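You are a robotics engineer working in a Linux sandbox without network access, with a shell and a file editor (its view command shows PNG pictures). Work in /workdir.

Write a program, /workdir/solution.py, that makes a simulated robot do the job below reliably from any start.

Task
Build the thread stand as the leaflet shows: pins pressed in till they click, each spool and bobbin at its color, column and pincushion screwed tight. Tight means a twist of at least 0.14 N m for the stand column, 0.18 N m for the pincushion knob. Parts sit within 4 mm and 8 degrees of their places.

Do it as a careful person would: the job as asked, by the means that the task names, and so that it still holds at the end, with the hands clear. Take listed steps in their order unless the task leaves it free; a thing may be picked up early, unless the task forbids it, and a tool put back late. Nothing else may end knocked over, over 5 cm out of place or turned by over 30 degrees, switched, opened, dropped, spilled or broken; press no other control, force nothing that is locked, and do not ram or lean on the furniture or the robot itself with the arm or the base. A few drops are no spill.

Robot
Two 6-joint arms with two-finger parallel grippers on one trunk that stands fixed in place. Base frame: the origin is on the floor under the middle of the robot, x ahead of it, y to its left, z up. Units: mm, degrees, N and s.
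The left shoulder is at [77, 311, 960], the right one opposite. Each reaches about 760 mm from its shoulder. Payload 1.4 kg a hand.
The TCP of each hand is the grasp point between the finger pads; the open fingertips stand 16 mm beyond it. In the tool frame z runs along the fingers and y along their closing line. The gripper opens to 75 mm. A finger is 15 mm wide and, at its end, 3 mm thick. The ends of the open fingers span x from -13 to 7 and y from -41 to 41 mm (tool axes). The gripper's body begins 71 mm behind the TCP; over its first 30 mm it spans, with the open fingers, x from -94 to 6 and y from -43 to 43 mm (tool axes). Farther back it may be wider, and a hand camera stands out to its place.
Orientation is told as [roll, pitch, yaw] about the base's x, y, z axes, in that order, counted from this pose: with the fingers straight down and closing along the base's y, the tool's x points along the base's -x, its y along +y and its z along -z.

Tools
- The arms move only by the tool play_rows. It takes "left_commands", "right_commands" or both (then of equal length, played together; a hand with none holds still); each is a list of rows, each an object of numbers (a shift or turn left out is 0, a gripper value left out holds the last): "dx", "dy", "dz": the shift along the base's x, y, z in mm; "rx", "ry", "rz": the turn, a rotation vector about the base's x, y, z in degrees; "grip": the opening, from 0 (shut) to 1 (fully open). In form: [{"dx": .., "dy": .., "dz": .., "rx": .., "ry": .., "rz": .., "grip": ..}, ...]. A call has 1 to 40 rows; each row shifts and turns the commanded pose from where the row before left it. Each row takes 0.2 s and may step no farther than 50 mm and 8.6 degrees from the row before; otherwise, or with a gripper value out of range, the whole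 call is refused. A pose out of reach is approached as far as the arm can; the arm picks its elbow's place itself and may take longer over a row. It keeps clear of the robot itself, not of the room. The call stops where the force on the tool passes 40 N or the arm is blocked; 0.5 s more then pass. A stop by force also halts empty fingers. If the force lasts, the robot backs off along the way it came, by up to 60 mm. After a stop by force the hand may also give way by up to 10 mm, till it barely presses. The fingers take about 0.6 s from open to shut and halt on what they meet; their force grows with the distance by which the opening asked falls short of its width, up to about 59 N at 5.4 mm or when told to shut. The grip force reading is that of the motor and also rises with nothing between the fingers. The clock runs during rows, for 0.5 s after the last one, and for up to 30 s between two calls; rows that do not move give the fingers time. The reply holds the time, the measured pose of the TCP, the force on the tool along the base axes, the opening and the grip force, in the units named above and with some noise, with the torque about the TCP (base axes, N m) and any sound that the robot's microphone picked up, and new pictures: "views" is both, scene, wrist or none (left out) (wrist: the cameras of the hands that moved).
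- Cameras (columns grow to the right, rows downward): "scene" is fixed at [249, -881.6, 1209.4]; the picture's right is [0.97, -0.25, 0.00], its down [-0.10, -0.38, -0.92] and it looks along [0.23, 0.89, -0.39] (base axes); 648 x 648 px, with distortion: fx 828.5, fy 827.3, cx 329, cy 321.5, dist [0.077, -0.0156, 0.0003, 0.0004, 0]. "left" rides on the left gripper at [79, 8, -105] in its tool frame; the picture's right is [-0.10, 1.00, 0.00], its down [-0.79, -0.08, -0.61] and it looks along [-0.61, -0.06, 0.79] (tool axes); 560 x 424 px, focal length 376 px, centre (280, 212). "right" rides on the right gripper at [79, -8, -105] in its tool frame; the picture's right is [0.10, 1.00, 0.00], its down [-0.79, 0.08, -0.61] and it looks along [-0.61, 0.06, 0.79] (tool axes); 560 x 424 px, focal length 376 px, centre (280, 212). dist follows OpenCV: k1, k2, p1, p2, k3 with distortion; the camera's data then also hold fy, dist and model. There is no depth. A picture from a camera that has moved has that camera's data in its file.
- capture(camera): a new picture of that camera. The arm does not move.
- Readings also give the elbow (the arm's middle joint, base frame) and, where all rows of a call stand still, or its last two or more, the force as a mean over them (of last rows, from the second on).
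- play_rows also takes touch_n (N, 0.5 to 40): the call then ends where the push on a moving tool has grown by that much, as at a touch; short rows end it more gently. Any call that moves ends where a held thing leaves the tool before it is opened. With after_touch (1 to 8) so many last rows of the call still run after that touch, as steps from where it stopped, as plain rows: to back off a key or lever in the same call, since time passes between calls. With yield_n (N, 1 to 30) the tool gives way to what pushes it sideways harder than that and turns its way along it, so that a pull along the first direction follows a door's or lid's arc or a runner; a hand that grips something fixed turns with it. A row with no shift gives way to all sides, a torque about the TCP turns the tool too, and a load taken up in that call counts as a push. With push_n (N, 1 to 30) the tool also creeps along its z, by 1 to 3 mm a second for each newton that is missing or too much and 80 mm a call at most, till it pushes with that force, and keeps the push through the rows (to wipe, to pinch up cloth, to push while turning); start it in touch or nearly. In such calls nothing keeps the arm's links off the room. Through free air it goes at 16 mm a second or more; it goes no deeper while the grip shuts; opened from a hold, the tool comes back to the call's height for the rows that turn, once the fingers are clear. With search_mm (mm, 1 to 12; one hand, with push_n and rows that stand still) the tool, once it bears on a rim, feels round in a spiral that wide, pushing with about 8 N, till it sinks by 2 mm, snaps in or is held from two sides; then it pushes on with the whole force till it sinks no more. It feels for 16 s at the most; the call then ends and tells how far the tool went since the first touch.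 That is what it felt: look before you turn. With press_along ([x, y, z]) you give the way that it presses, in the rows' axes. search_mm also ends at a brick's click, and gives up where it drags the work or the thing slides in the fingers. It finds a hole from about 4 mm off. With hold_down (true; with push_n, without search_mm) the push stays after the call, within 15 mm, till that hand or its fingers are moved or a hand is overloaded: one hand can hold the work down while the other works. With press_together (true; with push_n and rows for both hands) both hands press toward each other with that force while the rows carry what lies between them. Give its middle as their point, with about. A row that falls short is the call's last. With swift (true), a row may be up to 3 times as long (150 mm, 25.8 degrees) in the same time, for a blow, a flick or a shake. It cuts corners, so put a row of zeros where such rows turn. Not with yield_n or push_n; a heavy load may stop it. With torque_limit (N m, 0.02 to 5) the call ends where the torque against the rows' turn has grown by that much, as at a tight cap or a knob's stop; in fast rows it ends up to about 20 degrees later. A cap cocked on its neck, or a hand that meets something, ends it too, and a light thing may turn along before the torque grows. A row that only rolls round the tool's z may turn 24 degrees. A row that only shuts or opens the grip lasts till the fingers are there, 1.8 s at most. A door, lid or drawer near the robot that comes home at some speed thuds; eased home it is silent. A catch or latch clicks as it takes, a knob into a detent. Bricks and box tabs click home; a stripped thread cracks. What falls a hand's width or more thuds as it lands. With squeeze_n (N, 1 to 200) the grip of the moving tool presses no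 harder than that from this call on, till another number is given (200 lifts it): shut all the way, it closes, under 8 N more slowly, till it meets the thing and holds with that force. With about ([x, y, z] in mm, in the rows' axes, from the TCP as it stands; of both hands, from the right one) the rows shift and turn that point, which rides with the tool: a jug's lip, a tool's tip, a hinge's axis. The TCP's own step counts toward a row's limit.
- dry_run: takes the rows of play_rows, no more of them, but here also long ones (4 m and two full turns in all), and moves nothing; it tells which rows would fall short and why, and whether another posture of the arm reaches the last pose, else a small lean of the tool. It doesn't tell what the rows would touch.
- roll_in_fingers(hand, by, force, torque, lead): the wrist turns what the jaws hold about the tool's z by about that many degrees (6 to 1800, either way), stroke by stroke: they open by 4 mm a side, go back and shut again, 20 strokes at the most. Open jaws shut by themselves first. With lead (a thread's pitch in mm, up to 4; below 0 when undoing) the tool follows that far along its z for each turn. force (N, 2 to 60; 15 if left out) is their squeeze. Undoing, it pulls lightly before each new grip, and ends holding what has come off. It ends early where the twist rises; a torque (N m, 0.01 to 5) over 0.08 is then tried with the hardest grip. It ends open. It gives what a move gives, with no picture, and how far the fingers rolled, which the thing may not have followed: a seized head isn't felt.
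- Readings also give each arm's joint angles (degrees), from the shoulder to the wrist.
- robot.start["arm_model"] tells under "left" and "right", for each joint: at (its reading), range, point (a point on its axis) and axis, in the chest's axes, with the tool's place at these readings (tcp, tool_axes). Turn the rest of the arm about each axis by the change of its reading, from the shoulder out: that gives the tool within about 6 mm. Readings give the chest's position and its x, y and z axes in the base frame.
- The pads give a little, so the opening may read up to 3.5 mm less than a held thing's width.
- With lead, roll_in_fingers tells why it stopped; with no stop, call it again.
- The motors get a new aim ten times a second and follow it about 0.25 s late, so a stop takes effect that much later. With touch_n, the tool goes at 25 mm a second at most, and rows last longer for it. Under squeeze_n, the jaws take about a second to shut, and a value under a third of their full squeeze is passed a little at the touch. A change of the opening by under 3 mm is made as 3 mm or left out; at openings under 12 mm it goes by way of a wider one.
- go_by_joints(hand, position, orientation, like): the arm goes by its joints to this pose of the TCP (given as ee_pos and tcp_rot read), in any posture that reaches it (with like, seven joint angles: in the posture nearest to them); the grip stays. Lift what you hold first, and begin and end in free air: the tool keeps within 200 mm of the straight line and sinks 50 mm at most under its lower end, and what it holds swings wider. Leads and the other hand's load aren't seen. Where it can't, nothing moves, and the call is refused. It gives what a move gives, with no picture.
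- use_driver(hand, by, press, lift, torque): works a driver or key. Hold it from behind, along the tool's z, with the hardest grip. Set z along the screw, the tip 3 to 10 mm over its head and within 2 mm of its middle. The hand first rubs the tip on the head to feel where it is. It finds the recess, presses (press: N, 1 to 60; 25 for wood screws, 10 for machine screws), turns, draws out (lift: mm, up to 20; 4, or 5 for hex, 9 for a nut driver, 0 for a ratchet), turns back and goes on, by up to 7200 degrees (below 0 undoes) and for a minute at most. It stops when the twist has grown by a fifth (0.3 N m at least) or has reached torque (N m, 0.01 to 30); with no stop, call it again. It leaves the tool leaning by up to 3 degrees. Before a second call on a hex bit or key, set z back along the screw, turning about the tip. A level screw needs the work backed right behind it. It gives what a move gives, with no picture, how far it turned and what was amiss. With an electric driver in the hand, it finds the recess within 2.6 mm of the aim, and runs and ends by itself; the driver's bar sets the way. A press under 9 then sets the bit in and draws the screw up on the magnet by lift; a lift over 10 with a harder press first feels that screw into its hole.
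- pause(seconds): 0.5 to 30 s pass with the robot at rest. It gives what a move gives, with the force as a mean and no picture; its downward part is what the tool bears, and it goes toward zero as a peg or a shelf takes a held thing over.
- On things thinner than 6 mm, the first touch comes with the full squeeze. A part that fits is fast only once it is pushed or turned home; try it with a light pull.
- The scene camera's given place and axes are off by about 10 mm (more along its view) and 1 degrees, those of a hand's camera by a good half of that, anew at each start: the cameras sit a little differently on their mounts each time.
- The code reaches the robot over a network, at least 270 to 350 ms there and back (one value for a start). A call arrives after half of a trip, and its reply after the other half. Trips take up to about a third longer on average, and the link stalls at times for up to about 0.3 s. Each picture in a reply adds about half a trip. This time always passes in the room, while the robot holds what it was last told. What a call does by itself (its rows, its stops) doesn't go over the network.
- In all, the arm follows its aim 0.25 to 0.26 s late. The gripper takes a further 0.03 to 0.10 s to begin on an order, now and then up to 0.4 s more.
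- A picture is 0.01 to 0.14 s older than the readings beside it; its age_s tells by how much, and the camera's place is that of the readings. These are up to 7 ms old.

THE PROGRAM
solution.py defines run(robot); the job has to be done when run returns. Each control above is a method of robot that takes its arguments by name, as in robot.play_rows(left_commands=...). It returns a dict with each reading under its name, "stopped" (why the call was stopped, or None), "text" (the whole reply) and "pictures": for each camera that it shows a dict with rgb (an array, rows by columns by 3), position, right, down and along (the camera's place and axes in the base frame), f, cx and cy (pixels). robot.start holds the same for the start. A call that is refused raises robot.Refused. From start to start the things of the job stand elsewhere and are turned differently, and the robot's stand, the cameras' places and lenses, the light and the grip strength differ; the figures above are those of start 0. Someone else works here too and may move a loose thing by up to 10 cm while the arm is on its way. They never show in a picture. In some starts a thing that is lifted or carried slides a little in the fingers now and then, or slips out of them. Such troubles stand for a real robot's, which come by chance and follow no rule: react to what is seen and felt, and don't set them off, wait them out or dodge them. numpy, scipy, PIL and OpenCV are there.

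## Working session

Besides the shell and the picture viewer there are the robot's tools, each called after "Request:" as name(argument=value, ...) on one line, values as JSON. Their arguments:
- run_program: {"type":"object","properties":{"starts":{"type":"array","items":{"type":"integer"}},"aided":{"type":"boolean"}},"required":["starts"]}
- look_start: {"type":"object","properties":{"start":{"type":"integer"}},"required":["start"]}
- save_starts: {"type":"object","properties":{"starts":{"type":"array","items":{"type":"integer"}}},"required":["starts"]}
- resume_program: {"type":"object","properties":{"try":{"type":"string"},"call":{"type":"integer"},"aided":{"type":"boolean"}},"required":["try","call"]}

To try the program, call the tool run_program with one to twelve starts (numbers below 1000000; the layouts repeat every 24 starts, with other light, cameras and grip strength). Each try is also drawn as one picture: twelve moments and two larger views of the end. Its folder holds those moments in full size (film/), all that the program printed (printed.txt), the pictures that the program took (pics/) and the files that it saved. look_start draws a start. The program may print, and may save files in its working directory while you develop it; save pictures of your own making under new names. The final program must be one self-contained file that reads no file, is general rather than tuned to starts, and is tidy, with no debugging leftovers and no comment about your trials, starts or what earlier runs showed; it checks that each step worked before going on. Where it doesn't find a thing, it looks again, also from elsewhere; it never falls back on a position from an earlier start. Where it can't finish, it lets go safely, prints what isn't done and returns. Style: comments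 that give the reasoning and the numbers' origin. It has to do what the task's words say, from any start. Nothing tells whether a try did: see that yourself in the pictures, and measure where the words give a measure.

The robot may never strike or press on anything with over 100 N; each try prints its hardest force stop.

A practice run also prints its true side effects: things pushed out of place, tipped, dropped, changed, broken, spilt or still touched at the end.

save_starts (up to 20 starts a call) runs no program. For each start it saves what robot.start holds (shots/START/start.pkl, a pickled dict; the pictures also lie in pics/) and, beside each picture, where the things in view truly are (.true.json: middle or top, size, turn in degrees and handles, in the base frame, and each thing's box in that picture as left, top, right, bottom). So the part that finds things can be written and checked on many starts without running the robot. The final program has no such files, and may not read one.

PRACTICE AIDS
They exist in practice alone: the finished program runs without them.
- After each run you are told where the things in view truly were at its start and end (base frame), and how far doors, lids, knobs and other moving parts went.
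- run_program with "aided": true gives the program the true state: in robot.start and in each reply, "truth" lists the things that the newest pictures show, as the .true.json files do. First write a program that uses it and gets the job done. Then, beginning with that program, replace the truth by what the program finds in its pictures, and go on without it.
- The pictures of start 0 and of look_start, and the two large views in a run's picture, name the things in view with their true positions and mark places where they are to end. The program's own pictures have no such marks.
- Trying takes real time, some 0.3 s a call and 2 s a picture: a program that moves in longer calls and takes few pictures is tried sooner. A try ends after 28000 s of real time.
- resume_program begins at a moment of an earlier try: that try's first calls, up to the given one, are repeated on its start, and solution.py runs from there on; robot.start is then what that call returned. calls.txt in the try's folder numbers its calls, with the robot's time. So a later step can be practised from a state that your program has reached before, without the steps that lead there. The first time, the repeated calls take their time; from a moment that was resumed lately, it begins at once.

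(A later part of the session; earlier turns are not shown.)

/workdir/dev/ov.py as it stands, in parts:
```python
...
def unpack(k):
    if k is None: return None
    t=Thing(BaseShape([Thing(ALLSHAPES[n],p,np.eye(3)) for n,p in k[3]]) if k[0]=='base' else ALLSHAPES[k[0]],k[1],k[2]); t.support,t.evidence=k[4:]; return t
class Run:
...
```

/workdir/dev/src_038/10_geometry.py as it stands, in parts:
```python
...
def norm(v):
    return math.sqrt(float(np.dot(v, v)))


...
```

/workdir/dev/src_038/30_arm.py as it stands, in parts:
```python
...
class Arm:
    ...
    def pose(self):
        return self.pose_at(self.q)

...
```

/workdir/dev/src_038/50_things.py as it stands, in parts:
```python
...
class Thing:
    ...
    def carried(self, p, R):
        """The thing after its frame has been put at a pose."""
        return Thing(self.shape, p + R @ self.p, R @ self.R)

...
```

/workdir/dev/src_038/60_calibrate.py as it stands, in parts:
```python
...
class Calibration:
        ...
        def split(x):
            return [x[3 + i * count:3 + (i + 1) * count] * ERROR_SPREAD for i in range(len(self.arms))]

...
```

Request:
run_program(starts=[108,110,118,100,129,98], aided=true)

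```text
start 108: the program ran to its end; ended at 1738 s after 743 calls; force stops 0; side effects: none; picture: runs/038_start108/film.png
truly, at the start (base frame, mm): thread stand base middle [587.0, 143.0, 767.0], turned -94.0 degrees; embroidery spool middle [550.0, 400.0, 780.0], turned 90.0 degrees; bobbin middle [452.0, 320.0, 764.0], turned -95.0 degrees; embroidery spool middle [497.0, 299.0, 780.0], turned 119.0 degrees; bobbin middle [490.0, 400.0, 764.0], turned 90.0 degrees; embroidery spool middle [618.0, 262.0, 764.0], turned -91.0 degrees; bobbin middle [406.0, 446.0, 764.0], turned -43.0 degrees; embroidery spool middle [576.0, 475.0, 780.0], turned 1.0 degrees; bobbin middle [430.0, 400.0, 764.0], turned 90.0 degrees; embroidery spool middle [521.0, 354.0, 780.0], turned -76.0 degrees; bobbin middle [460.0, 243.0, 760.0], turned 128.0 degrees; notions dish middle [382.0, -43.0, 765.0], turned 150.0 degrees; thimble middle [487.0, -174.0, 769.0], turned -78.0 degrees; spool pin middle [527.0, -85.0, 799.0], turned 81.0 degrees; spool pin middle [522.0, -122.0, 799.0], turned 81.0 degrees; spool pin middle [516.0, -158.0, 799.0], turned 81.0 degrees
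truly, at the end (base frame, mm): thread stand base middle [411.0, 111.0, 767.0], turned -60.0 degrees; embroidery spool middle [360.0, 141.0, 794.0], turned 51.0 degrees; bobbin middle [361.0, 141.0, 823.0], turned 6.0 degrees; embroidery spool middle [663.0, 215.0, 764.0], turned -2.0 degrees; bobbin middle [490.0, 400.0, 764.0], turned 90.0 degrees; embroidery spool middle [459.0, 140.0, 794.0], turned 17.0 degrees; bobbin middle [459.0, 140.0, 823.0], turned -76.0 degrees; embroidery spool middle [460.0, 82.0, 794.0], turned -23.0 degrees; bobbin middle [459.0, 82.0, 823.0], turned 46.0 degrees; embroidery spool middle [410.0, 54.0, 794.0], turned -129.0 degrees; bobbin middle [410.0, 55.0, 823.0], turned -68.0 degrees; notions dish middle [382.0, -43.0, 765.0], turned 150.0 degrees; thimble middle [360.0, 83.0, 783.0], turned -20.0 degrees; spool pin middle [460.0, 140.0, 798.0], turned 128.0 degrees; spool pin middle [361.0, 140.0, 798.0], turned 163.0 degrees; spool pin middle [411.0, 168.0, 798.0], turned 134.0 degrees

start 110: the program ran to its end; ended at 3913 s after 1696 calls; force stops 0; side effects: none; picture: runs/038_start110/film.png
truly, at the start (base frame, mm): thread stand base middle [528.0, 148.0, 767.0], turned 173.0 degrees; embroidery spool middle [562.0, 449.0, 780.0], turned 91.0 degrees; bobbin middle [408.0, 368.0, 761.0], turned 15.0 degrees; embroidery spool middle [465.0, 321.0, 780.0], turned -45.0 degrees; bobbin middle [481.0, 460.0, 764.0], turned -26.0 degrees; embroidery spool middle [565.0, 329.0, 780.0], turned 91.0 degrees; bobbin middle [421.0, 534.0, 764.0], turned -74.0 degrees; embroidery spool middle [566.0, 537.0, 780.0], turned 45.0 degrees; bobbin middle [426.0, 467.0, 764.0], turned -160.0 degrees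; embroidery spool middle [503.0, 383.0, 780.0], turned 3.0 degrees; bobbin middle [410.0, 298.0, 761.0], turned 1.0 degrees; notions dish middle [410.0, -51.0, 765.0], turned 92.0 degrees; thimble middle [557.0, -186.0, 761.0], turned 83.0 degrees; spool pin middle [512.0, -46.0, 799.0], turned 92.0 degrees; spool pin middle [513.0, -83.0, 799.0], turned 92.0 degrees; spool pin middle [515.0, -120.0, 799.0], turned 92.0 degrees
truly, at the end (base frame, mm): thread stand base middle [405.0, 113.0, 767.0], turned -177.0 degrees; embroidery spool middle [453.0, 146.0, 794.0], turned -29.0 degrees; bobbin middle [453.0, 145.0, 823.0], turned -10.0 degrees; embroidery spool middle [456.0, 88.0, 794.0], turned -88.0 degrees; bobbin middle [456.0, 88.0, 823.0], turned -93.0 degrees; embroidery spool middle [408.0, 57.0, 794.0], turned 135.0 degrees; bobbin middle [408.0, 57.0, 823.0], turned -142.0 degrees; embroidery spool middle [383.0, 90.0, 785.0], turned 84.0 degrees; bobbin middle [426.0, 467.0, 764.0], turned -160.0 degrees; embroidery spool middle [354.0, 138.0, 794.0], turned -48.0 degrees; bobbin middle [380.0, 119.0, 778.0], turned 43.0 degrees; notions dish middle [405.0, 113.0, 875.0], turned 27.0 degrees; thimble middle [557.0, -186.0, 761.0], turned 83.0 degrees; spool pin middle [456.0, 88.0, 798.0], turned 138.0 degrees; spool pin middle [354.0, 139.0, 798.0], turned 138.0 degrees; spool pin middle [354.0, 63.0, 774.0], turned 172.0 degrees

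start 118: the program ran to its end; ended at 4276 s after 2006 calls; force stops 0; side effects: none; picture: runs/038_start118/film.png
truly, at the start (base frame, mm): thread stand base middle [518.0, 125.0, 767.0], turned -8.0 degrees; embroidery spool middle [595.0, 435.0, 780.0], turned 165.0 degrees; bobbin middle [490.0, 352.0, 764.0], turned 71.0 degrees; embroidery spool middle [526.0, 300.0, 780.0], turned -38.0 degrees; bobbin middle [549.0, 445.0, 764.0], turned 147.0 degrees; embroidery spool middle [611.0, 286.0, 780.0], turned -159.0 degrees; bobbin middle [474.0, 524.0, 756.0], turned -107.0 degrees; embroidery spool middle [573.0, 509.0, 772.0], turned 33.0 degrees; bobbin middle [495.0, 397.0, 764.0], turned -109.0 degrees; embroidery spool middle [600.0, 340.0, 780.0], turned 90.0 degrees; bobbin middle [480.0, 280.0, 764.0], turned 90.0 degrees; notions dish middle [471.0, -38.0, 765.0], turned -34.0 degrees; thimble middle [420.0, -240.0, 769.0], turned 93.0 degrees; spool pin middle [552.0, -65.0, 799.0], turned 93.0 degrees; spool pin middle [554.0, -102.0, 799.0], turned 93.0 degrees; spool pin middle [556.0, -139.0, 799.0], turned 93.0 degrees
truly, at the end (base frame, mm): thread stand base middle [474.0, 139.0, 767.0], turned -41.0 degrees; embroidery spool middle [595.0, 435.0, 780.0], turned 165.0 degrees; bobbin middle [490.0, 352.0, 764.0], turned 71.0 degrees; embroidery spool middle [526.0, 300.0, 780.0], turned -38.0 degrees; bobbin middle [549.0, 445.0, 764.0], turned 147.0 degrees; embroidery spool middle [510.0, 182.0, 794.0], turned 93.0 degrees; bobbin middle [511.0, 183.0, 823.0], turned 127.0 degrees; embroidery spool middle [529.0, 129.0, 794.0], turned -91.0 degrees; bobbin middle [529.0, 129.0, 823.0], turned -152.0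 degrees; embroidery spool middle [492.0, 86.0, 794.0], turned 37.0 degrees; bobbin middle [492.0, 86.0, 823.0], turned 42.0 degrees; notions dish middle [474.0, 139.0, 875.0], turned -26.0 degrees; thimble middle [357.0, 13.0, 758.0], turned -139.0 degrees; spool pin middle [572.0, 55.0, 752.0], turned -7.0 degrees; spool pin middle [492.0, 85.0, 798.0], turned -48.0 degrees; spool pin middle [449.0, -340.0, 752.0], turned -30.0 degrees

start 100: the program ran to its end; ended at 2389 s after 940 calls; force stops 0; side effects: none; picture: runs/038_start100/film.png
truly, at the start (base frame, mm): thread stand base middle [504.0, -28.0, 767.0], turned -103.0 degrees; embroidery spool middle [549.0, 282.0, 772.0], turned -156.0 degrees; bobbin middle [380.0, 190.0, 764.0], turned 90.0 degrees; embroidery spool middle [426.0, 162.0, 780.0], turned 132.0 degrees; bobbin middle [447.0, 295.0, 764.0], turned -79.0 degrees; embroidery spool middle [529.0, 124.0, 780.0], turned -52.0 degrees; bobbin middle [359.0, 375.0, 756.0], turned 152.0 degrees; embroidery spool middle [513.0, 338.0, 780.0], turned -113.0 degrees; bobbin middle [363.0, 234.0, 764.0], turned -124.0 degrees; embroidery spool middle [518.0, 203.0, 780.0], turned 123.0 degrees; bobbin middle [366.0, 148.0, 764.0], turned -173.0 degrees; notions dish middle [408.0, -191.0, 765.0], turned -73.0 degrees; thimble middle [523.0, -404.0, 758.0], turned 114.0 degrees; spool pin middle [493.0, -216.0, 799.0], turned 87.0 degrees; spool pin middle [492.0, -252.0, 799.0], turned 87.0 degrees; spool pin middle [490.0, -289.0, 799.0], turned 87.0 degrees
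truly, at the end (base frame, mm): thread stand base middle [377.0, -11.0, 767.0], turned -110.0 degrees; embroidery spool middle [366.0, 46.0, 794.0], turned 165.0 degrees; bobbin middle [366.0, 46.0, 823.0], turned 68.0 degrees; embroidery spool middle [420.0, 27.0, 794.0], turned 179.0 degrees; bobbin middle [420.0, 27.0, 823.0], turned -106.0 degrees; embroidery spool middle [529.0, 124.0, 780.0], turned -52.0 degrees; bobbin middle [359.0, 375.0, 756.0], turned 152.0 degrees; embroidery spool middle [388.0, -67.0, 794.0], turned -167.0 degrees; bobbin middle [415.0, -207.0, 768.0], turned 117.0 degrees; embroidery spool middle [333.0, -47.0, 794.0], turned 83.0 degrees; bobbin middle [333.0, -47.0, 823.0], turned 161.0 degrees; notions dish middle [408.0, -191.0, 765.0], turned -73.0 degrees; thimble middle [323.0, 7.0, 783.0], turned 78.0 degrees; spool pin middle [334.0, -48.0, 798.0], turned 123.0 degrees; spool pin middle [367.0, 45.0, 798.0], turned 127.0 degrees; spool pin middle [388.0, -67.0, 798.0], turned 130.0 degrees

start 129: the program ran to its end; ended at 2589 s after 842 calls; force stops 0; side effects: stand base on the floor; stand pin1 on the floor; stand column on the floor; stand pin3 is still touched; picture: runs/038_start129/film.png
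truly, at the start (base frame, mm): thread stand base middle [588.0, -52.0, 767.0], turned -93.0 degrees; embroidery spool middle [588.0, 256.0, 780.0], turned -79.0 degrees; bobbin middle [395.0, 226.0, 760.0], turned -92.0 degrees; embroidery spool middle [452.0, 164.0, 780.0], turned -106.0 degrees; bobbin middle [482.0, 274.0, 764.0], turned 31.0 degrees; embroidery spool middle [525.0, 147.0, 780.0], turned -172.0 degrees; bobbin middle [406.0, 332.0, 760.0], turned 78.0 degrees; embroidery spool middle [573.0, 370.0, 772.0], turned -142.0 degrees; bobbin middle [417.0, 267.0, 764.0], turned -67.0 degrees; embroidery spool middle [548.0, 188.0, 780.0], turned 79.0 degrees; bobbin middle [445.0, 94.0, 756.0], turned -93.0 degrees; notions dish middle [365.0, -427.0, 764.0], turned -97.0 degrees; thimble middle [347.0, -191.0, 758.0], turned 86.0 degrees; spool pin middle [533.0, -232.0, 799.0], turned 90.0 degrees; spool pin middle [533.0, -269.0, 799.0], turned 90.0 degrees; spool pin middle [533.0, -306.0, 799.0], turned 90.0 degrees
truly, at the end (base frame, mm): thread stand base middle [89.0, 485.0, 69.0], turned 147.0 degrees; embroidery spool middle [588.0, 256.0, 780.0], turned -79.0 degrees; bobbin middle [395.0, 226.0, 760.0], turned -92.0 degrees; embroidery spool middle [452.0, 164.0, 780.0], turned -106.0 degrees; bobbin middle [482.0, 274.0, 764.0], turned 31.0 degrees; embroidery spool middle [525.0, 147.0, 780.0], turned -172.0 degrees; bobbin middle [406.0, 332.0, 760.0], turned 78.0 degrees; embroidery spool middle [573.0, 370.0, 772.0], turned -142.0 degrees; bobbin middle [417.0, 267.0, 764.0], turned -67.0 degrees; embroidery spool middle [548.0, 188.0, 780.0], turned 79.0 degrees; bobbin middle [445.0, 94.0, 756.0], turned -93.0 degrees;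 notions dish middle [366.0, -427.0, 764.0], turned -97.0 degrees; thimble middle [347.0, -191.0, 758.0], turned 86.0 degrees; spool pin middle [134.0, 441.0, 80.0], turned -94.0 degrees; spool pin middle [265.0, 437.0, 954.0], turned -163.0 degrees; spool pin middle [304.0, -39.0, 752.0], turned -100.0 degrees

start 98: the program ran to its end; ended at 2060 s after 659 calls; force stops 0; side effects: none; picture: runs/038_start98/film.png
truly, at the start (base frame, mm): thread stand base middle [512.0, 116.0, 767.0], turned -98.0 degrees; embroidery spool middle [484.0, 433.0, 780.0], turned -135.0 degrees; bobbin middle [372.0, 339.0, 764.0], turned -40.0 degrees; embroidery spool middle [429.0, 313.0, 780.0], turned 66.0 degrees; bobbin middle [420.0, 405.0, 764.0], turned -159.0 degrees; embroidery spool middle [505.0, 274.0, 780.0], turned 92.0 degrees; bobbin middle [411.0, 517.0, 756.0], turned 166.0 degrees; embroidery spool middle [461.0, 518.0, 763.0], turned -176.0 degrees; bobbin middle [382.0, 391.0, 764.0], turned 92.0 degrees; embroidery spool middle [503.0, 334.0, 780.0], turned 92.0 degrees; bobbin middle [345.0, 232.0, 760.0], turned -49.0 degrees; notions dish middle [400.0, -56.0, 765.0], turned -49.0 degrees; thimble middle [363.0, -266.0, 769.0], turned -5.0 degrees; spool pin middle [482.0, -76.0, 799.0], turned 90.0 degrees; spool pin middle [482.0, -113.0, 799.0], turned 90.0 degrees; spool pin middle [482.0, -150.0, 799.0], turned 90.0 degrees
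truly, at the end (base frame, mm): thread stand base middle [366.0, 99.0, 767.0], turned -77.0 degrees; embroidery spool middle [484.0, 433.0, 780.0], turned -135.0 degrees; bobbin middle [372.0, 339.0, 764.0], turned -40.0 degrees; embroidery spool middle [429.0, 313.0, 780.0], turned 66.0 degrees; bobbin middle [420.0, 405.0, 764.0], turned -159.0 degrees; embroidery spool middle [505.0, 274.0, 780.0], turned 92.0 degrees; bobbin middle [411.0, 517.0, 756.0], turned 166.0 degrees; embroidery spool middle [461.0, 518.0, 763.0], turned -176.0 degrees; bobbin middle [382.0, 391.0, 764.0], turned 92.0 degrees; embroidery spool middle [503.0, 334.0, 780.0], turned 92.0 degrees; bobbin middle [345.0, 232.0, 760.0], turned -49.0 degrees; notions dish middle [368.0, 100.0, 878.0], turned -70.0 degrees; thimble middle [311.0, 87.0, 783.0], turned 29.0 degrees; spool pin middle [420.0, 142.0, 774.0], turned 61.0 degrees; spool pin middle [352.0, 575.0, 752.0], turned 128.0 degrees; spool pin middle [482.0, -150.0, 799.0], turned 90.0 degrees
```

```bash
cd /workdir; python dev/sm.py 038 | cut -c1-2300
```

```text
038_start98 |col T0.40|pin DROP:1.0p62 h=3.9p65 looks2 <fingers miss pin's top p70>|pin h=3.7p71 looks1 h=3.8p75 <fingers miss pin's top p76>|pin <pin is not in its place p80>|pin miss miss miss miss miss miss miss miss miss miss miss miss miss miss miss miss miss miss miss miss miss miss <pin is nowhere to be seen p156>|pin noclick slidp168 <pin does not come down where it should p168>|pin <pin does not come down where it should p171> GAVEUP|thi <thimble does not come down where it should p174>|thi <thimble does not come down where it should p178>|thi <thimble does not come down where it should p182>|thi put DROP:0.75p191 <dropped on purpose p191>|thix2|dis|cush DROP:hoverp219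 <pincushion is not in its place p224>|cush miss miss miss miss miss <pincushion is nowhere to be seen p250>|cush miss <pincushion is nowhere to be seen p264>|cush miss <pincushion is nowhere to be seen p278>|cush miss <pincushion is nowhere to be seen p292>|cush miss miss <pincushion is nowhere to be seen p308> GAVEUP|drag <dish is not in its place p316>|drag MISSING ['pin', 'pin', 'pin', 'pin', 'pin', 'red spool', 'yellow spool', 'green spool', 'blue spool', 'purple spool', 'red bobbin', 'yellow bobbin', 'green bobbin', 'blue bobbin', 'purple bobbin', 'dish', 'pincushion'] t2060 cpu271
038_start100 |col DROP:hoverp41 <column is not in its place p46>|col miss <there is no way to bring column to its place p54>|col <there is no way to bring column to its place p56>|col <there is no way to bring column to its place p58>|col <there is no way to bring column to its place p60>|col <there is no way to bring column to its place p62> GAVEUP|pin|pin x4|pin h=8.4p107|pin|pin <pin is not where it was p125>|pin DROP:1.0p130 <pin is not in its place p135>|pin slidp140 <pin sits too badly in fingers p140>|pin put <fingers did not close on pin p147>|pin <fingers did not close on pin p152>|pin <fingers did not close on pin p157> GAVEUP|rspo|yspo DROP:0.75p173 <dropped on purpose p173>|yspo miss put|yspo|bspo|pspo|rbob|ybob h=-1.8p237|bbob DROP:1.0p242 <blue bobbin is not in its place p247>|bbob miss miss miss miss miss <blue bobbin is nowhere to be seen p273>|bbob miss miss <blue bobbin is nowhere to be seen p289>|bbob miss miss <blue bobbin is nowhere to be seen p305>|bbob miss miss <blue bobbin is nowhere to be seen p321>|bbob miss miss <blue bobbin is nowhere to be seen p337> GAVEUP|pbob|thi slidp354 put|thi put|thi put|thix2|drag MISSING ['column', 'pin', 'green spool', 'green bobbin',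 'blue bobbin', 'dish', 'pincushion'] t2388 cpu265
038_start108 |col DROP:0.75p40 <dropped on purpose p40>|col miss <there is no way to bring column to its place p48>|col <there is no way to bring column to its place p50>|col <there is no way to bring column to its place p52>|col <there is no way to bring column to its place p54>|col <there is no way to bring column to its place p56> GAVEUP|pin x2|pin DROP:1.0p79 <pin is not in its place p84>|pin|pin h=12.9p106|pin|pin h=8.5p129|rspo|yspo DROP:0.5p146 <dropped on purpose p146>|yspo miss <there is no way to bring yellow spool to its place p154>|yspo <there is no way to bring yellow spool to its place p156>|yspo <there is no way to bring yellow spool to its place p158>|yspo <there is no way to bring yellow spool to its place p160>|yspo <there is no way to bring yellow spool to its place p162> GAVEUP|gspo put|gspo|bspo|pspo|rbob DROP:0.15p206 <dropped on purpose p206>|rbob miss put|rbob looks2|gbob h=-2.1p241|bbob|pbob put|pbob|thix2|drag MISSING ['column', 'yellow spool', 'yellow bobbin', 'dish', 'pincushion'] t1738 cpu216
038_start110 |col miss T0.42|pin h=-1.7p74|pin h=9.1p84|pin x4 h=9.4p103|pin DROP:1.0p109 <pin is not in its place p114>|pin miss noclick <pin has tipped in fingers p131>|pin put h=9.2p144|pin <pin has tipped in fingers p152>|pin put noclick noclick noclick <pin has tipped in fingers p180>|pin put put|pin <pin has tipped in fingers p200>|pin <pin has tipped in fingers p203>|pin put <fingers did not close on pin p210>|pin noclick <pin has tipped in fingers p223>|pin noclick h=3.9p234 looks2 h=3.5p235 noclick h=3.7p236 noclick h=3.7p237 noclick top top h=3.8p238|rspo <base is not where it was p244>|rspo slidp245|yspo|gspo slidp264|bspo DROP:0.75p275 HEARD:thud <dropped on purpose p275>|bspo miss <blue spool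 is not in its place p295>|bspo miss <left arm finds no free way p306>|bspo put <blue spool is not in its place p327>|bspo miss put|bspo <blue spool is not in its place p354>|bspo miss <there is no way to bring blue spool to its place p362>|bspo <there is no way to bring blue spool to its place p364>|bspo <there is no way to bring blue spool to its place p366>|bspo <there is no way to bring blue spool to its place p368>|bspo <there is no way to bring blue spool to its place p370> GAVEUP|pspo|rbobx4 h=-1.6p402|ybob|gbob h=-1.7p423|pbob DROP:hoverp430 <purple bobbin is not in its place p435>|pbob miss <there is no way to bring purple bobbin to its place p443>|pbob <there is no way to bring purple bobbin to its place p445>|pbob <there is no way to bring purple bobbin to its place p447>|pbob <there is no way to bring purple bobbin to its place p449>|pbob <there is no way to bring purple bobbin to its place p451> GAVEUP|thi <thimble is not where it was p454>|thi <thimble is not where it was p457>|thi <thimble is not where it was p460>|thi <thimble is not where it was p463>|thi <thimble is not where it was p466>|thi <thimble is not where it was p469> GAVEUP|dis|cush DROP:hoverp487 <pincushion is not in its place p492>|cush miss miss miss <pincushion is nowhere to be seen p514>|cush miss miss <pincushion is nowhere to be seen p530>|cush miss miss <pincushion is nowhere to be seen p546>|cush miss miss <pincushion is nowhere to be seen p562>|cush miss miss <pincushion is nowhere to be seen p578> GAVEUP|drag <dish is not in its place p586>|drag <column is not in its pla
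038_start118 |col T0.41|pin slidp64 slidp65 <pin has tipped in fingers p66>|pin noclick <pin has tipped in fingers p74>|pin STOP: stopped in row 2 (left hand): the arm w noclick <pin has tipped in fingers p94>|pin put DROP:0.75p102 <dropped on purpose p102>|pin miss noclick h=4.2p118 h=3.9p119 top h=3.5p120|pin <pin does not go into its place p151>|pin <pin has tipped in fingers p154>|pin STOP: stopped in row 2 (right hand): the arm  noclickx3 <pin is not in its place p174>|pin miss x4|pin slidp230 slidp231 <pin has tipped in fingers p231>|pin put noclick h=4.9p244 h=3.4p245 top h=3.6p247 looks1|pin put|pin <fingers did not close on pin p258>|pin <fingers did not close on pin p263>|pin <fingers did not close on pin p268>|pin <fingers did not close on pin p273>|pin <fingers did not close on pin p278>|pin <fingers did not close on pin p283> GAVEUP|gspo slidp289|bspo|pspo slidp310 <purple spool sits too badly in fingers p310>|pspo put|gbob slidp328 DROP:0.75p328 HEARD:thud <dropped on purpose p328>|gbob miss put|gbob|bbob|pbob|thi DROP:0.75p379 <dropped on purpose p379>|thi miss miss miss miss miss miss miss miss miss miss <thimble is nowhere to be seen p415>|thi miss miss miss <there is no way to bring thimble to its place p435>|thi miss miss miss miss miss miss miss miss miss miss <thimble is nowhere to be seen p471>|thi miss miss <there is no way to bring thimble to its place p489>|thi miss miss miss miss miss miss miss <fingers did not close on thimble p523> GAVEUP|dis slidp529|cush DROP:0.15p539 <dropped on purpose p539>|cushx4 T0.44|drag MISSING ['pin', 'pin', 'red spool', 'yellow spool', 'red bobbin', 'yellow bobbin', 'thimble'] t4276 cpu266
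038_start129 |col DROP:0.5p40 <dropped on purpose p40>|col miss put|col put|col miss T0.46|pin h=9.2p101|pin|pin h=-1.6p124|pin x2|pin DROP:1.0p146 <pin is not in its place p151>|pin miss slidp162 <base is not where it was p163> <base was lost from sight p167> <base was lost from sight p171> <base was lost from sight p175> <base was lost from sight p179> GAVEUP <base was lost from sight p183> <base was lost from sight p187> <base was lost from sight p191> <base was lost from sight p195> <base was lost from sight p199> <base was lost from sight p203> GAVEUP <base was lost from sight p207> <base was lost from sight p211> <base was lost from sight p215> <base was lost from sight p219> <base was lost from sight p223> <base was lost from sight p227> GAVEUP <base was lost from sight p231> HEARD:pop, <base was lost from sight p235> <base was lost from sight p239> <base was lost from sight p243> <base was lost from sight p247> <base was lost from sight p251> GAVEUP <base was lost from sight p255> <base was lost from sight p259> <base was lost from sight p263> <base was lost from sight p267> <base was lost from sight p271> <base was lost from sight p275> GAVEUP <base was lost from sight p279> <base was lost from sight p283> <base was lost from sight p287> <base was lost from sight p291> <base was lost from sight p295> <base was lost from sight p299> GAVEUP <base was lost from sight p303> <base was lost from sight p307> <base was lost from sight p311> <base was lost from sight p315> <base was lost from sight p319> <base was lost from sight p323> GAVEUP <base was lost from sight p327> <base was lost from sight p331> <base was lost from sight p335> <base was lost from sight p339> <base was lost from sight p343> <base was lost from sight p347> GAVEUP <base was lost from sight p351> <base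 was lost from sight p355> <base was lost from sight p359> <base was lost from sight p363> <base was lost from sight p367> <base was lost from sight p371> <base was lost from sight p375> <base was lost from sight p379> CRASH raise Trouble("too much went wrong") <run_path>.Trouble: too much went wrong @persist t2589 cpu316
```

```bash
cd /workdir/runs/038_start118 && grep -n "SLID" out.txt | cut -c1-150; awk '/===== pin/{f=1} f' out.txt | grep -v "base \[\|refit\|settle\|! adv\|! ins" | cut -c1-150 | head -120
```

```text
140: 581 c212 p64   held d [ 7.  -0.2  9. ] turn [-0.1  0.   0.1] s0.75 e52 SLID w 3.7
142: 584 c213 p65   held d [-3.8  0.  -6.3] turn [-0.1  0.   0.1] s0.78 e49 SLID w 3.7
708:1868 c976 p230   held d [-1.6  2.1  1.7] turn [-1.9 -5.9  2.1] s0.52 e29 SLID w 3.7
711:1876 c980 p231   held d [-14.6  -1.6   1.1] turn [  2.4 -30.    0. ] s0.66 e31 SLID w 3.7
874:2344 c1199 p289   held d [3.5 0.  1.6] turn [-0.4  1.8  0.2] s0.49 e115 SLID w 25.9
933:2479 c1269 p310   held d [-3.2 -0.1 -3.9] turn [ 0.4 -0.1 -0.2] s0.55 e124 SLID w 26.3
980:2579 c1316 p328   held d [-2.2  0.  -3.2] turn [-1.5  0.8  0.5] s0.62 e60 SLID w 20.0
1176:3581 c1646 p529   held d [1.7 0.  2.1] turn [-2.1 -0.3  0.2] s0.80 e171 SLID w 3.3
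 541 c201 p59 ===== pin
 556 c204 p61 inspect pin [556.1 -72.8 799. ] -> pin [556.6 -73.3 799.3] t0 s0.69 e111 cpu1
 556 c204 p61 route left lean42 d19 az-37 c0.4 -> left lean42 d19 az-56 c3.4 [534.  129.9 798. ] t0 SEAT cpu3
 579 c211 p63   close 3.7 55.6
 581 c212 p64   held d [ 7.  -0.2  9. ] turn [-0.1  0.   0.1] s0.75 e52 SLID w 3.7
 584 c213 p65   held d [-3.8  0.  -6.3] turn [-0.1  0.   0.1] s0.78 e49 SLID w 3.7
 599 c222 p65   sink 23.0: [ -2.5   3.4 -19.2] in 6 F [-5.   1.9  6.6]
 600 c223 p66   held d [ 0.1 -0.2  0. ] turn [ 0.1  0.  -0.1] s0.80 e50  w 3.7
 600 c223 p66   depth 7.7 bel 764.6 true 772.0 t2
 600 c223 p66   held d [ 0.2 -0.2  0. ] turn [-0.2 -0.   0.2] s0.75 e44  w 3.7
 600 c223 p66 ! bearing_aim the pin has tipped in the fingers
Trouble: the pin has tipped in the fingers
 603 c224 p67 ===== pin
 606 c225 p68   held d [ 0.3 -0.1  0.1] turn [-0.3 -0.   0.4] s0.75 e43  w 3.7
 615 c230 p68   sink 24.5: [  3.2  -1.  -12.6] in 3 F [-5.   2.6  7.2]
 616 c231 p69   held d [ 1.  -0.1  0.2] turn [-0.3 -0.   0.4] s0.74 e44  w 3.7
 616 c231 p69   depth -0.7 bel 771.4 true 772.0 t6
 616 c231 p69   held d [1.1 0.  0.2] turn [-0.  0.  0.] s0.71 e42  w 3.7
 616 c231 p69   bears pin -0.7
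 629 c241 p70   held d [ 3.7 -0.   0.8] turn [ 0.1  0.  -0.1] s0.78 e48  w 3.7
 633 c244 p71   held d [ 3.8 -0.   0.8] turn [ 0.1  0.  -0.1] s0.79 e48  w 3.7
 637 c247 p72   held d [ 3.8 -0.   0.8] turn [ 0.1  0.  -0.1] s0.78 e48  w 3.7
 646 c252 p72   sink 11.7: [  2.6  -0.6 -10.5] in 5 F [-3.3  1.5  6.6]
 646 c253 p73   held d [ 4.8 -0.1  1. ] turn [ 0.1  0.  -0.2] s0.69 e44  w 3.7
 646 c253 p73   depth 4.5 bel 766.1 true 772.0 t1
 648 c254 p73     push 3 [ 7.  -1.1  7.1] [-0.8 -1.6  0.1] F [-2.3  0.6  7.5]
 649 c255 p73     push 3 [ 8.4 -0.4  7.6] [-0.9 -1.7  0.2] F [-1.3  1.2  2.9]
 649 c255 p73 press False 2 F [-1.3  1.2  2.9]
 649 c255 p73   lowered False 4.0 bel 766.6 true 772.0 t1
 650 c256 p74   held d [ 5.4 -0.2  1.1] turn [ 0.2  0.  -0.3] s0.63 e40  w 3.7
 650 c256 p74   held d [ 0.8 -0.2  0.1] turn [-0.1 -0.   0.2] s0.74 e44  w 3.7
 650 c256 p74 ! bearing_aim the pin has tipped in the fingers
Trouble: the pin has tipped in the fingers
 653 c257 p75 ===== pin
 655 c258 p76   held d [ 1.3 -0.2  0.2] turn [-0.1 -0.   0.1] s0.72 e42  w 3.7
 664 c264 p76   sink 21.4: [  2.1  -0.9 -10.1] in 3 F [-4.3  1.9  6.6]
 666 c265 p77   held d [ 1.4 -0.2  0.2] turn [-0.1 -0.   0.2] s0.78 e47  w 3.7
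 666 c265 p77   depth -0.3 bel 770.3 true 772.0 t3
 666 c265 p77   held d [ 0.1 -0.   0. ] turn [ 0. -0. -0.] s0.71 e43  w 3.7
 666 c265 p77   bears pin -0.3
 675 c272 p78   held d [ 0.2 -0.1  0. ] turn [ 0.  -0.  -0.1] s0.74 e44  w 3.7
 679 c275 p79   held d [ 0.4 -0.1  0.1] turn [ 0.  -0.  -0.1] s0.76 e46  w 3.7
 681 c277 p80   held d [ 0.2 -0.1  0. ] turn [ 0.  -0.  -0.1] s0.78 e46  w 3.7
 688 c281 p80   sink 12.5: [ 2.8 -0.8 -8.2] in 4 F [-2.5  1.3  7.3]
 689 c282 p81   held d [ 0.3 -0.1  0. ] turn [ 0.1 -0.  -0.2] s0.72 e41  w 3.7
 689 c282 p81   depth -0.0 bel 769.6 true 772.0 t3
 696 c287 p82   held d [ 1.4 -0.2  0.2] turn [ 0.1 -0.  -0.2] s0.66 e40  w 3.7
 700 c290 p83   held d [ 0.1 -0.2  0. ] turn [ 0.1 -0.  -0.2] s0.66 e40  w 3.7
 707 c294 p83   sink 13.4: [ 3.5 -0.7 -8.8] in 4 F [-2.7  0.3  6.6]
 708 c295 p84   held d [ 0.3 -0.2  0. ] turn [ 0.1  0.  -0.3] s0.70 e41  w 3.7
 708 c295 p84   depth 0.1 
 713 c299 p85   held d [ 0.3 -0.2  0. ] turn [ 0.1 -0.  -0.2] s0.69 e39  w 3.7
 720 c303 p85   sink 9.1: [ 2.6 -0.6 -4.7] in 4 F [-2.1  0.9  6.5]
 721 c304 p86   held d [ 0.7 -0.2  0.1] turn [-0. -0.  0.] s0.57 e35  w 3.7
 721 c304 p86   depth 0.9 
 734 c314 p87   held d [ 0.1 -0.2  0. ] turn [-0. -0.  0.] s0.53 e32  w 3.7
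 741 c318 p87   sink 11.7: [ 2.3 -0.1 -8.4] in 4 F [-2.   1.5  6.1]
 742 c319 p88   held d [-0.5 -0.3 -0.1] turn [-0.1 -0.   0.2] s0.49 e30  w 3.7
 742 c319 p88   depth 1.0 
 748 c323 p89   held d [-0.7 -0.3 -0.1] turn [-0.1 -0.   0.2] s0.49 e29  w 3.7
 754 c327 p89   sink 10.6: [ 0.9 -0.3 -7.2] in 4 F [-2.5  0.8  5.7]
 756 c328 p90   held d [-0.4 -0.3 -0.1] turn [-0.1 -0.   0.3] s0.50 e31  w 3.7
 756 c328 p90   depth 2.2 
 760 c331 p91   held d [ 0.6 -0.3  0.1] turn [-0.1 -0.   0.3] s0.53 e33  w 3.7
 765 c335 p92   held d [ 1.4 -0.3  0.2] turn [-0.2 -0.   0.4] s0.54 e31  w 3.7
 770 c338 p92   sink 11.6: [ -2.2   0.2 -11. ] in 3 F [-2.5  1.8  5.6]
 771 c339 p93   held d [-0.1 -0.2 -0. ] turn [-0.2 -0.   0.5] s0.52 e32  w 3.7
 771 c339 p93   depth 3.4 
 773 c340 p93     push 3 [ 4.2 -0.4  7.2] [-0.6 -1.3  0.1] F [0.5 0.4 4. ]
 774 c341 p93     push 6 [5.  0.2 6.3] [-0.5 -1.6  0.1] F [0.4 0.3 8.6]
 775 c342 p93     push 9 [6.1 0.1 5.4] [-0.5 -2.   0.1] F [0.  0.4 9. ]
 777 c343 p93 STOP stopped in row 2 (left hand): the arm was blocked; the commanded pose is now the measured one
 778 c344 p93 ! send the left arm was stopped: stopped in row 2 (left hand): the arm was blocked; the commanded pose is now the measured one
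 779 c345 p93     push 12 [11.  -1.7  6.4] [-1.  -3.3  0.3] F [ 0.6 -0.1  1.4]
 779 c345 p93 press False 6 F [ 0.6 -0.1  1.4]
 779 c345 p93   lowered False 5.2 
 780 c346 p94   held d [-0.2 -0.3 -0. ] turn [ 0.2  0.  -0.5] s0.49 e30  w 3.7
 780 c346 p94   held d [-0.  -0.8 -0. ] turn [-0.1 -0.   0.7] s0.44 e26  w 3.7
 780 c346 p94 ! bearing_aim the pin has tipped in the fingers
Trouble: the pin has tipped in the fingers
 783 c347 p95 ===== pin
 788 c348 p96   held d [ 0.6 -0.5  0.1] turn [ 0.1  0.  -0.7] s0.33 e20  w 3.7
 795 c352 p96   sink 3.8: [-1.2 -2.1 -6.2] in 3 F [-0.9 -0.6  1.3]
 799 c355 p97 put pin [419.3 516.6 748.8] t90 s0.00 e0
 811 c358 p99 inspect pin [ 557.4 -110.6  799.5] -> pin [ 557.5 -110.1  799.7] t0 s0.76 e114 cpu1
 811 c358 p99 route left lean48 d18 az-39 c0.3 -> left lean48 d18 az-68 c5.5 [532.9 130.5 798. ] t0 SEAT cpu2
 834 c365 p101   close 4.1 55.5
 837 c366 p102   held d [ 1.5 -0.1  0.5] turn [-0.  0.  0.] s0.71 e34  w 4.1
 841 c367 p102 DROP pin 0.75 [544.8 101.9 864.5]
Trouble: dropped on purpose
 844 c370 p102 ===== pin
 852 c372 p104 inspect pin [540.1 111.5 774. ] -> None cpu1
 881 c379 p110 inspect pin [ 558.6 -147.5  799.9] -> pin [ 557.7 -146.9  799.7] t0 s0.74 e115 cpu1
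 881 c379 p110 route left lean48 d18 az-42 c2.9 -> left lean48 d18 az-16 c5.4 [495.1 173.8 798. ] t0 SEAT cpu2
 911 c391 p112   close 4.1 54.4
 914 c392 p113   held d [ 0.7 -0.1  0.2] turn [-0. -0.  0.] s0.71 e30  w 4.1
 918 c393 p114   held d [ 0.9 -0.2  0.3] turn [-0.1 -0.   0.1] s0.73 e31  w 4.1
 930 c400 p114   sink 20.8: [  1.8   0.6 -11.8] in 4 F [-4.2  0.6  7.8]
 931 c401 p115   held d [ 0.8 -0.1  0.3] turn [-0.  -0.   0.1] s0.79 e33  w 4.1
 931 c401 p115   depth 2.1 bel 768.9 true 772.0 t1
 931 c401 p115   held d [ 0.1 -0.2  0. ] turn [-0.2 -0.   0.3] s0.76 e31  w 4.1
 931 c401 p115   bears pin 2.1
 938 c405 p116   held d [ 0.1 -0.2  0. ] turn [-0.2 -0.   0.3] s0.74 e30  w 4.1
 952 c413 p116   sink 13.3: [ -1.9  -0.4 -13.3] in 8 F [-4.5  1.5  8.1]
 952 c414 p117   held d [ 0.1 -0.2  0. ] turn [-0.1 -0.   0.2] s0.67 e27  w 4.1
 952 c414 p117   depth 5.5 bel 764.8 true 766.0 t6
 954 c415 p117     push 3 [-0.3  0.3  5.8] [ 0.2 -0.5 -0. ] F [-5.4  2.2 11. ]
 955 c416 p117     push 6 [-0.8  0.5  5.1] [ 0.2 -0.9 -0.2] F [-8.6  1.3 17. ]
 957 c417 p117     push 9 [-0.9  0.9  4.4] [ 0.1 -1.  -0.2] F [-10.2   1.5  20.3]
 958 c418 p117     push 12 [0.5 1.6 2.9] [ 0.  -1.6 -0.1] F [-10.    1.7  20.2]
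 959 c419 p117     push 15 [-1.3  1.3  0.9] [ 0.  -1.7 -0.1] F [-10.6   3.4  23.1]
 960 c420 p117     push 18 [-3.1  2.5 -3.1] [ 0.2 -1.2 -0.1] F [-8.2  2.6 23.6]
 962 c421 p117     push 21 [-3.2  3.4 -3.6] [ 0.3 -1.3  0. ] F [-10.7   2.6  26.1]
 963 c422 p117     push 24 [-4.8  3.  -4.9] [ 0.3 -1.5 -0.1] F [-10.    3.1  28.6]
 965 c423 p117     push 24 [3.5 0.4 5. ] [-0.6 -3.4  0. ] F [-4.9  0.6  8.2]
 965 c423 p117 press False 9 F [-4.9  0.6  8.2]
 965 c423 p117   lowered True 6.6 bel 763.8 true 765.0 t7
 965 c423 p117 inserted pin
 969 c426 p118 height pin s0.63 t9 4.2
 969 c426 p118 checked pin 4.2 looks 0
```

```bash
cd /workdir/runs && grep -H "STOP\|slipped out" 03[1-8]*/out.txt | grep -v "^.*! " | cut -c1-210; grep -H "heard" 03[1-8]*/out.txt | grep -v snap | cut -c1-120; cat > ../dev/t15.py <<'EOF'
"""true slides: foot height believed (from pick) vs truth along each carry"""
from ov import *
TN={'spool':'embroidery spool','bobbin':'bobbin','dish':'notions dish','thimble':'thimble','pin':'spool pin','column':'stand column','pincushion':'pincushion knob'}
for d in sorted(glob.glob('/workdir/runs/03[368]*')):
    d=d.split('/')[-1]; r=Run(d); o=[]; cur=None; n_car=0
    for n in sorted(r.V):
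        v=r.V[n]
        if v['held'] is None: cur=None; continue
        a=r.arms[v['side']]; a.motors,a.command=v['motors'],v['command']; p,R=a.pose()
        if cur is None: cur=[unpack(v['held']),n,0]; n_car+=1
        t=cur[0].carried(p,R); L=[x for x in v['truth'] if x['name']==TN[t.shape.name.split()[-1]] and norm(x['centre']-t.p)<28]
        if not L or v['opening']<1: continue
        x=min(L,key=lambda x:norm(x['centre']-t.p)); dz=x['centre'][2]-t.p[2]
        if n-cur[1]<=1 and dz<-3.2 and not cur[2]: o.append(f"{t.shape.name} p{n}(+{n-cur[1]}) {dz:.0f}"); cur[2]=1
    print(d,n_car,o)
EOF
cd ../dev; python t15.py
```

```text
031_start4/out.txt: 578 c226 p63 STOP stopped in row 2 (right hand): the arm was blocked; the commanded pose is now the measured one
031_start9/out.txt: 620 c262 p68 STOP stopped in row 2 (right hand): the arm was blocked; the commanded pose is now the measured one
031_start9/out.txt: 842 c395 p98 STOP stopped in row 2 (right hand): the arm was blocked; the commanded pose is now the measured one
032_start9/out.txt: 870 c415 p95 STOP stopped in row 2 (right hand): the arm was blocked; the commanded pose is now the measured one
033_start46/out.txt: 259 c61 p41 STOP stopped in row 4 (right hand): the held thing left the tool; the commanded pose is now the measured one
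038_start118/out.txt: 777 c343 p93 STOP stopped in row 2 (left hand): the arm was blocked; the commanded pose is now the measured one
038_start118/out.txt:1411 c712 p169 STOP stopped in row 2 (right hand): the arm was blocked; the commanded pose is now the measured one
031_start9/out.txt: 727 c329 p82 heard thud
033_start28/out.txt:A pin was pressed as hard as the arm can, but no click was heard.
038_start110/out.txt:A pin was pressed as hard as the arm can, but no click was heard.
038_start110/out.txt:2110 c1004 p275 heard thud
038_start118/out.txt:2584 c1318 p328 heard thud
038_start129/out.txt:1674 c622 p232 heard pop, thud, thud
033_start26 21 ['blue spool p171(+0) -16', 'dish p281(+0) -4']
033_start28 16 []
033_start36 20 []
033_start39 23 ['blue bobbin p270(+1) -5', 'dish p357(+0) -5']
033_start46 1 []
033_start57 16 []
036_start105 22 []
036_start68 6 []
036_start71 19 ['green bobbin p216(+0) -3']
036_start76 21 ['purple bobbin p232(+0) -4']
036_start80 20 ['green bobbin p204(+0) -3']
036_start88 21 ['purple bobbin p235(+1) -3', 'dish p266(+0) -5']
038_start100 21 ['blue bobbin p242(+0) -3', 'thimble p355(+1) -4']
038_start108 21 []
038_start110 28 ['yellow bobbin p408(+1) -3', 'green bobbin p418(+0) -4', 'dish p474(+0) -4']
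038_start118 22 ['green spool p289(+0) -3']
038_start129 63 ['pin p168(+0) -9', 'pin p172(+0) -9', 'pin p176(+0) -9', 'pin p180(+0) -8', 'pin p184(+0) -10', 'pin p188(+0) -9', 'pin p192(+0) -9', 'pin p196(+0) -10', 'pin p200(+0) -9', 'pin p204(+0) -10', 'pin p208(+0) -9', 'pin p212(+0) -9', 'pin p216(+0) -10', 'pin p220(+0) -10', 'pin p224(+0) -10', 'pin p228(+0) -10', 'pin p232(+0) -9', 'pin p236(+0) -8', 'pin p240(+0) -9', 'pin p244(+0) -9', 'pin p248(+0) -10', 'pin p252(+0) -8', 'pin p256(+0) -9', 'pin p260(+0) -9', 'pin p264(+0) -8', 'pin p268(+0) -9', 'pin p272(+0) -9', 'pin p276(+0) -9', 'pin p280(+0) -9', 'pin p284(+0) -8', 'pin p288(+0) -9', 'pin p292(+0) -9', 'pin p296(+0) -9', 'pin p300(+0) -9', 'pin p304(+0) -9', 'pin p308(+0) -9', 'pin p312(+0) -8', 'pin p316(+0) -9', 'pin p320(+0) -9', 'pin p324(+0) -9', 'pin p328(+0) -9', 'pin p332(+0) -9', 'pin p336(+0) -9', 'pin p340(+0) -8', 'pin p344(+0) -9', 'pin p348(+0) -8', 'pin p352(+0) -8', 'pin p356(+0) -9', 'pin p360(+0) -9', 'pin p364(+0) -9', 'pin p368(+0) -9', 'pin p372(+0) -8', 'pin p376(+0) -8']
038_start98 7 []
```

```bash
cd /workdir/runs && awk '/===== thimble/{f=1} f' 038_start110/out.txt | grep -v "! adv\|! ins" | cut -c1-170 | head -24; awk '/===== thimble/{f=1} f' 038_start98/out.txt | grep -v "! adv\|! ins\|base \[\|settle" | cut -c1-150 | head -24;  awk '/DROP pin/{f=1} f' 038_start129/out.txt | grep -v "! adv\|! ins" | cut -c1-170 | head -50; cd ../dev; python ov.py 038_start110 '[452,453,454,457]' 4 400 45
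```

```text
3135 c1483 p451 ===== thimble
3148 c1486 p453 inspect thimble [ 559.9 -196.5  760.2] -> thimble [ 558.8 -196.2  760.6] t1 s0.51 e53 cpu0
3148 c1486 p453 route right lean36 d12 az-12 c0.0 -> right lean36 d12 az30 c2.0 [451.  240.  762.9] t15 REST cpu6
3157 c1488 p454   refit 1 d [-2.3 -3.9 -0.9] s0.13 e8
Trouble: the thimble is not where it was
3157 c1488 p454 ===== thimble
3163 c1490 p456 inspect thimble [ 558.8 -196.2  760.6] -> thimble [ 558.9 -196.9  760.6] t1 s0.57 e59 cpu0
3163 c1490 p456 route right lean36 d12 az-12 c0.0 -> right lean36 d12 az30 c2.0 [451.  240.  762.9] t15 REST cpu6
3174 c1492 p457   refit 1 d [-4.8 -1.7 -0.1] s0.15 e10
Trouble: the thimble is not where it was
3174 c1492 p457 ===== thimble
3180 c1494 p459 inspect thimble [ 558.9 -196.9  760.6] -> thimble [ 558.4 -196.8  760.6] t0 s0.55 e57 cpu0
3180 c1494 p459 route right lean36 d12 az-12 c0.0 -> right lean36 d12 az30 c2.0 [451.  240.  762.9] t15 REST cpu6
3192 c1496 p460   refit 1 d [-3.  -2.  -0.4] s0.13 e9
Trouble: the thimble is not where it was
3192 c1496 p460 ===== thimble
3198 c1498 p462 inspect thimble [ 558.4 -196.8  760.6] -> thimble [ 558.9 -196.8  760.6] t1 s0.57 e60 cpu0
3198 c1498 p462 route right lean36 d12 az-12 c0.0 -> right lean36 d12 az30 c2.0 [451.  240.  762.9] t15 REST cpu6
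3209 c1500 p463   refit 1 d [-2.7 -2.3 -0.9] s0.15 e10
Trouble: the thimble is not where it was
3209 c1500 p463 ===== thimble
3215 c1502 p465 inspect thimble [ 558.9 -196.8  760.6] -> thimble [ 559.1 -196.4  760.3] t1 s0.53 e55 cpu0
3215 c1502 p465 route right lean36 d12 az-12 c0.0 -> right lean36 d12 az30 c2.0 [451.  240.  762.9] t15 REST cpu5
3226 c1504 p466   refit 1 d [-3.  -2.9 -0.9] s0.12 e8
1214 c410 p172 ===== thimble
1217 c411 p173   held d [ 0.7 -0.   0.1] turn [-0.  0.  0.] s0.66 e40  w 3.7
1224 c414 p173   sink 12.4: [ -5.6   3.8 -15.7] in 2 F [0.6 0.8 1.5]
1224 c415 p174   held d [0.7 0.2 0.1] turn [-0.3 -0.   0.2] s0.62 e37  w 3.7
1224 c415 p174   depth 9.9 bel 749.9 true 771.0 t34
1224 c415 p174 ! bearing_aim the thimble does not come down where it should
Trouble: the thimble does not come down where it should
1229 c417 p176 ===== thimble
1231 c418 p177   held d [ 0.6 -0.   0.1] turn [ 0.1  0.  -0.1] s0.68 e41  w 3.7
1237 c421 p177   sink 13.7: [ -4.8   3.3 -13.8] in 2 F [0.4 0.6 1.9]
1238 c422 p178   held d [0.7 0.3 0.1] turn [-0.2 -0.   0.2] s0.62 e37  w 3.7
1238 c422 p178   depth 6.6 bel 753.0 true 774.0 t33
1238 c422 p178 ! bearing_aim the thimble does not come down where it should
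Trouble: the thimble does not come down where it should
1243 c424 p180 ===== thimble
1245 c425 p181   held d [ 0.6 -0.   0.1] turn [ 0.  0. -0.] s0.67 e40  w 3.7
1253 c429 p181   sink 14.2: [ -5.8   4.2 -15.9] in 3 F [0.9 0.4 0.8]
1254 c430 p182   held d [0.6 0.2 0.1] turn [-0.1 -0.   0.1] s0.63 e38  w 3.7
1254 c430 p182   depth 7.5 bel 751.9 true 773.0 t33
1254 c430 p182 ! bearing_aim the thimble does not come down where it should
Trouble: the thimble does not come down where it should
1259 c432 p184 ===== thimble
1264 c433 p185   held d [0.6 0.  0.1] turn [ 0.  0. -0.] s0.62 e37  w 3.7
1268 c435 p185   sink 6.0: [-1.7 -0.9 -5.7] in 1 F [-0.8  0.4  1.9]
1122 c490 p146 DROP pin 1.0 [362.1 -43.7 833.1]
1130 c496 p147   base [415.5 -22.4 763.3] d [0.5 0.5 1.8] yaw-0.0 s0.69 e237
1130 c496 p147 height pin None
1135 c497 p148   base [415.  -21.8 762.7] d [-0.5  0.6  1.2] yaw+0.1 s0.68 e221
1135 c497 p148 height pin None
1138 c498 p149   base [413.  -23.7 762.1] d [-1.9 -1.9  0.6] yaw-0.1 s0.67 e186
1138 c498 p149 height pin None
1145 c499 p150   base [413.2 -23.6 762.1] d [0.2 0.1 0.6] yaw+0.1 s0.69 e231
1145 c499 p150 height pin None
1156 c501 p151   base [414.1 -23.1 761.4] d [ 0.9  0.4 -0.1] yaw-0.0 s0.74 e303
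1156 c501 p151 ! check the pin is not in its place
Trouble: the pin is not in its place
1156 c501 p151 ===== pin
1170 c504 p153 inspect pin [361.7 -44.3 774. ] -> None cpu1
1206 c511 p159 inspect pin [477.1  14.7 772.9] -> pin [466.7  -0.5 799. ] t0 s0.80 e110 cpu1
1206 c511 p159 route left lean24 d0 az-60 c0.7 -> left lean24 d0 az-49 c0.0 [360.9 -44.7 798. ] t0 SEAT cpu2
1212 c513 p160   refit 1 d [ 0.5 -1.  -0.7] s0.83 e58
1212 c513 p160   refit 3 d [ 0.7 -1.6 -1.2] s0.85 e174
1214 c514 p161   refit 1 d [ 0.  -1.3 -0.5] s0.86 e59
1214 c514 p161   refit 4 d [ 0.  -1.3 -0.5] s0.87 e236
1217 c516 p161   settle 1.1 in 1
1218 c517 p161   close 3.8 57.1
1221 c518 p162   held d [-3.3 -0.1 -8.9] turn [-0.4 -0.   0.2] s0.82 e30 SLID w 3.8
1226 c519 p163 ! sight_base the base is not where it was
Trouble: the base is not where it was
1230 c520 p164 ! sight_base the base is not where it was
1234 c521 p165 ! sight_base the base is not where it was
1244 c523 p166 ! sight_base the base is not where it was
1247 c524 p167 ! sight_base the base is not where it was
Trouble: the base was lost from sight
1256 c526 p168 ! sight_base the base is not where it was
1260 c527 p169 ! sight_base the base is not where it was
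1270 c529 p170 ! sight_base the base is not where it was
1273 c530 p171 ! sight_base the base is not where it was
Trouble: the base was lost from sight
1282 c532 p172 ! sight_base the base is not where it was
1286 c533 p173 ! sight_base the base is not where it was
1295 c535 p174 ! sight_base the base is not where it was
1298 c536 p175 ! sight_base the base is not where it was
Trouble: the base was lost from sight
1308 c538 p176 ! sight_base the base is not where it was
1312 c539 p177 ! sight_base the base is not where it was
1321 c541 p178 ! sight_base the base is not where it was
1324 c542 p179 ! sight_base the base is not where it was
Trouble: the base was lost from sight
1324 c542 p179 GAVE UP pin
1334 c544 p180 ! sight_base the base is not where it was
1338 c545 p181 ! sight_base the base is not where it was
1347 c547 p182 ! sight_base the base is not where it was
1350 c548 p183 ! sight_base the base is not where it was
```

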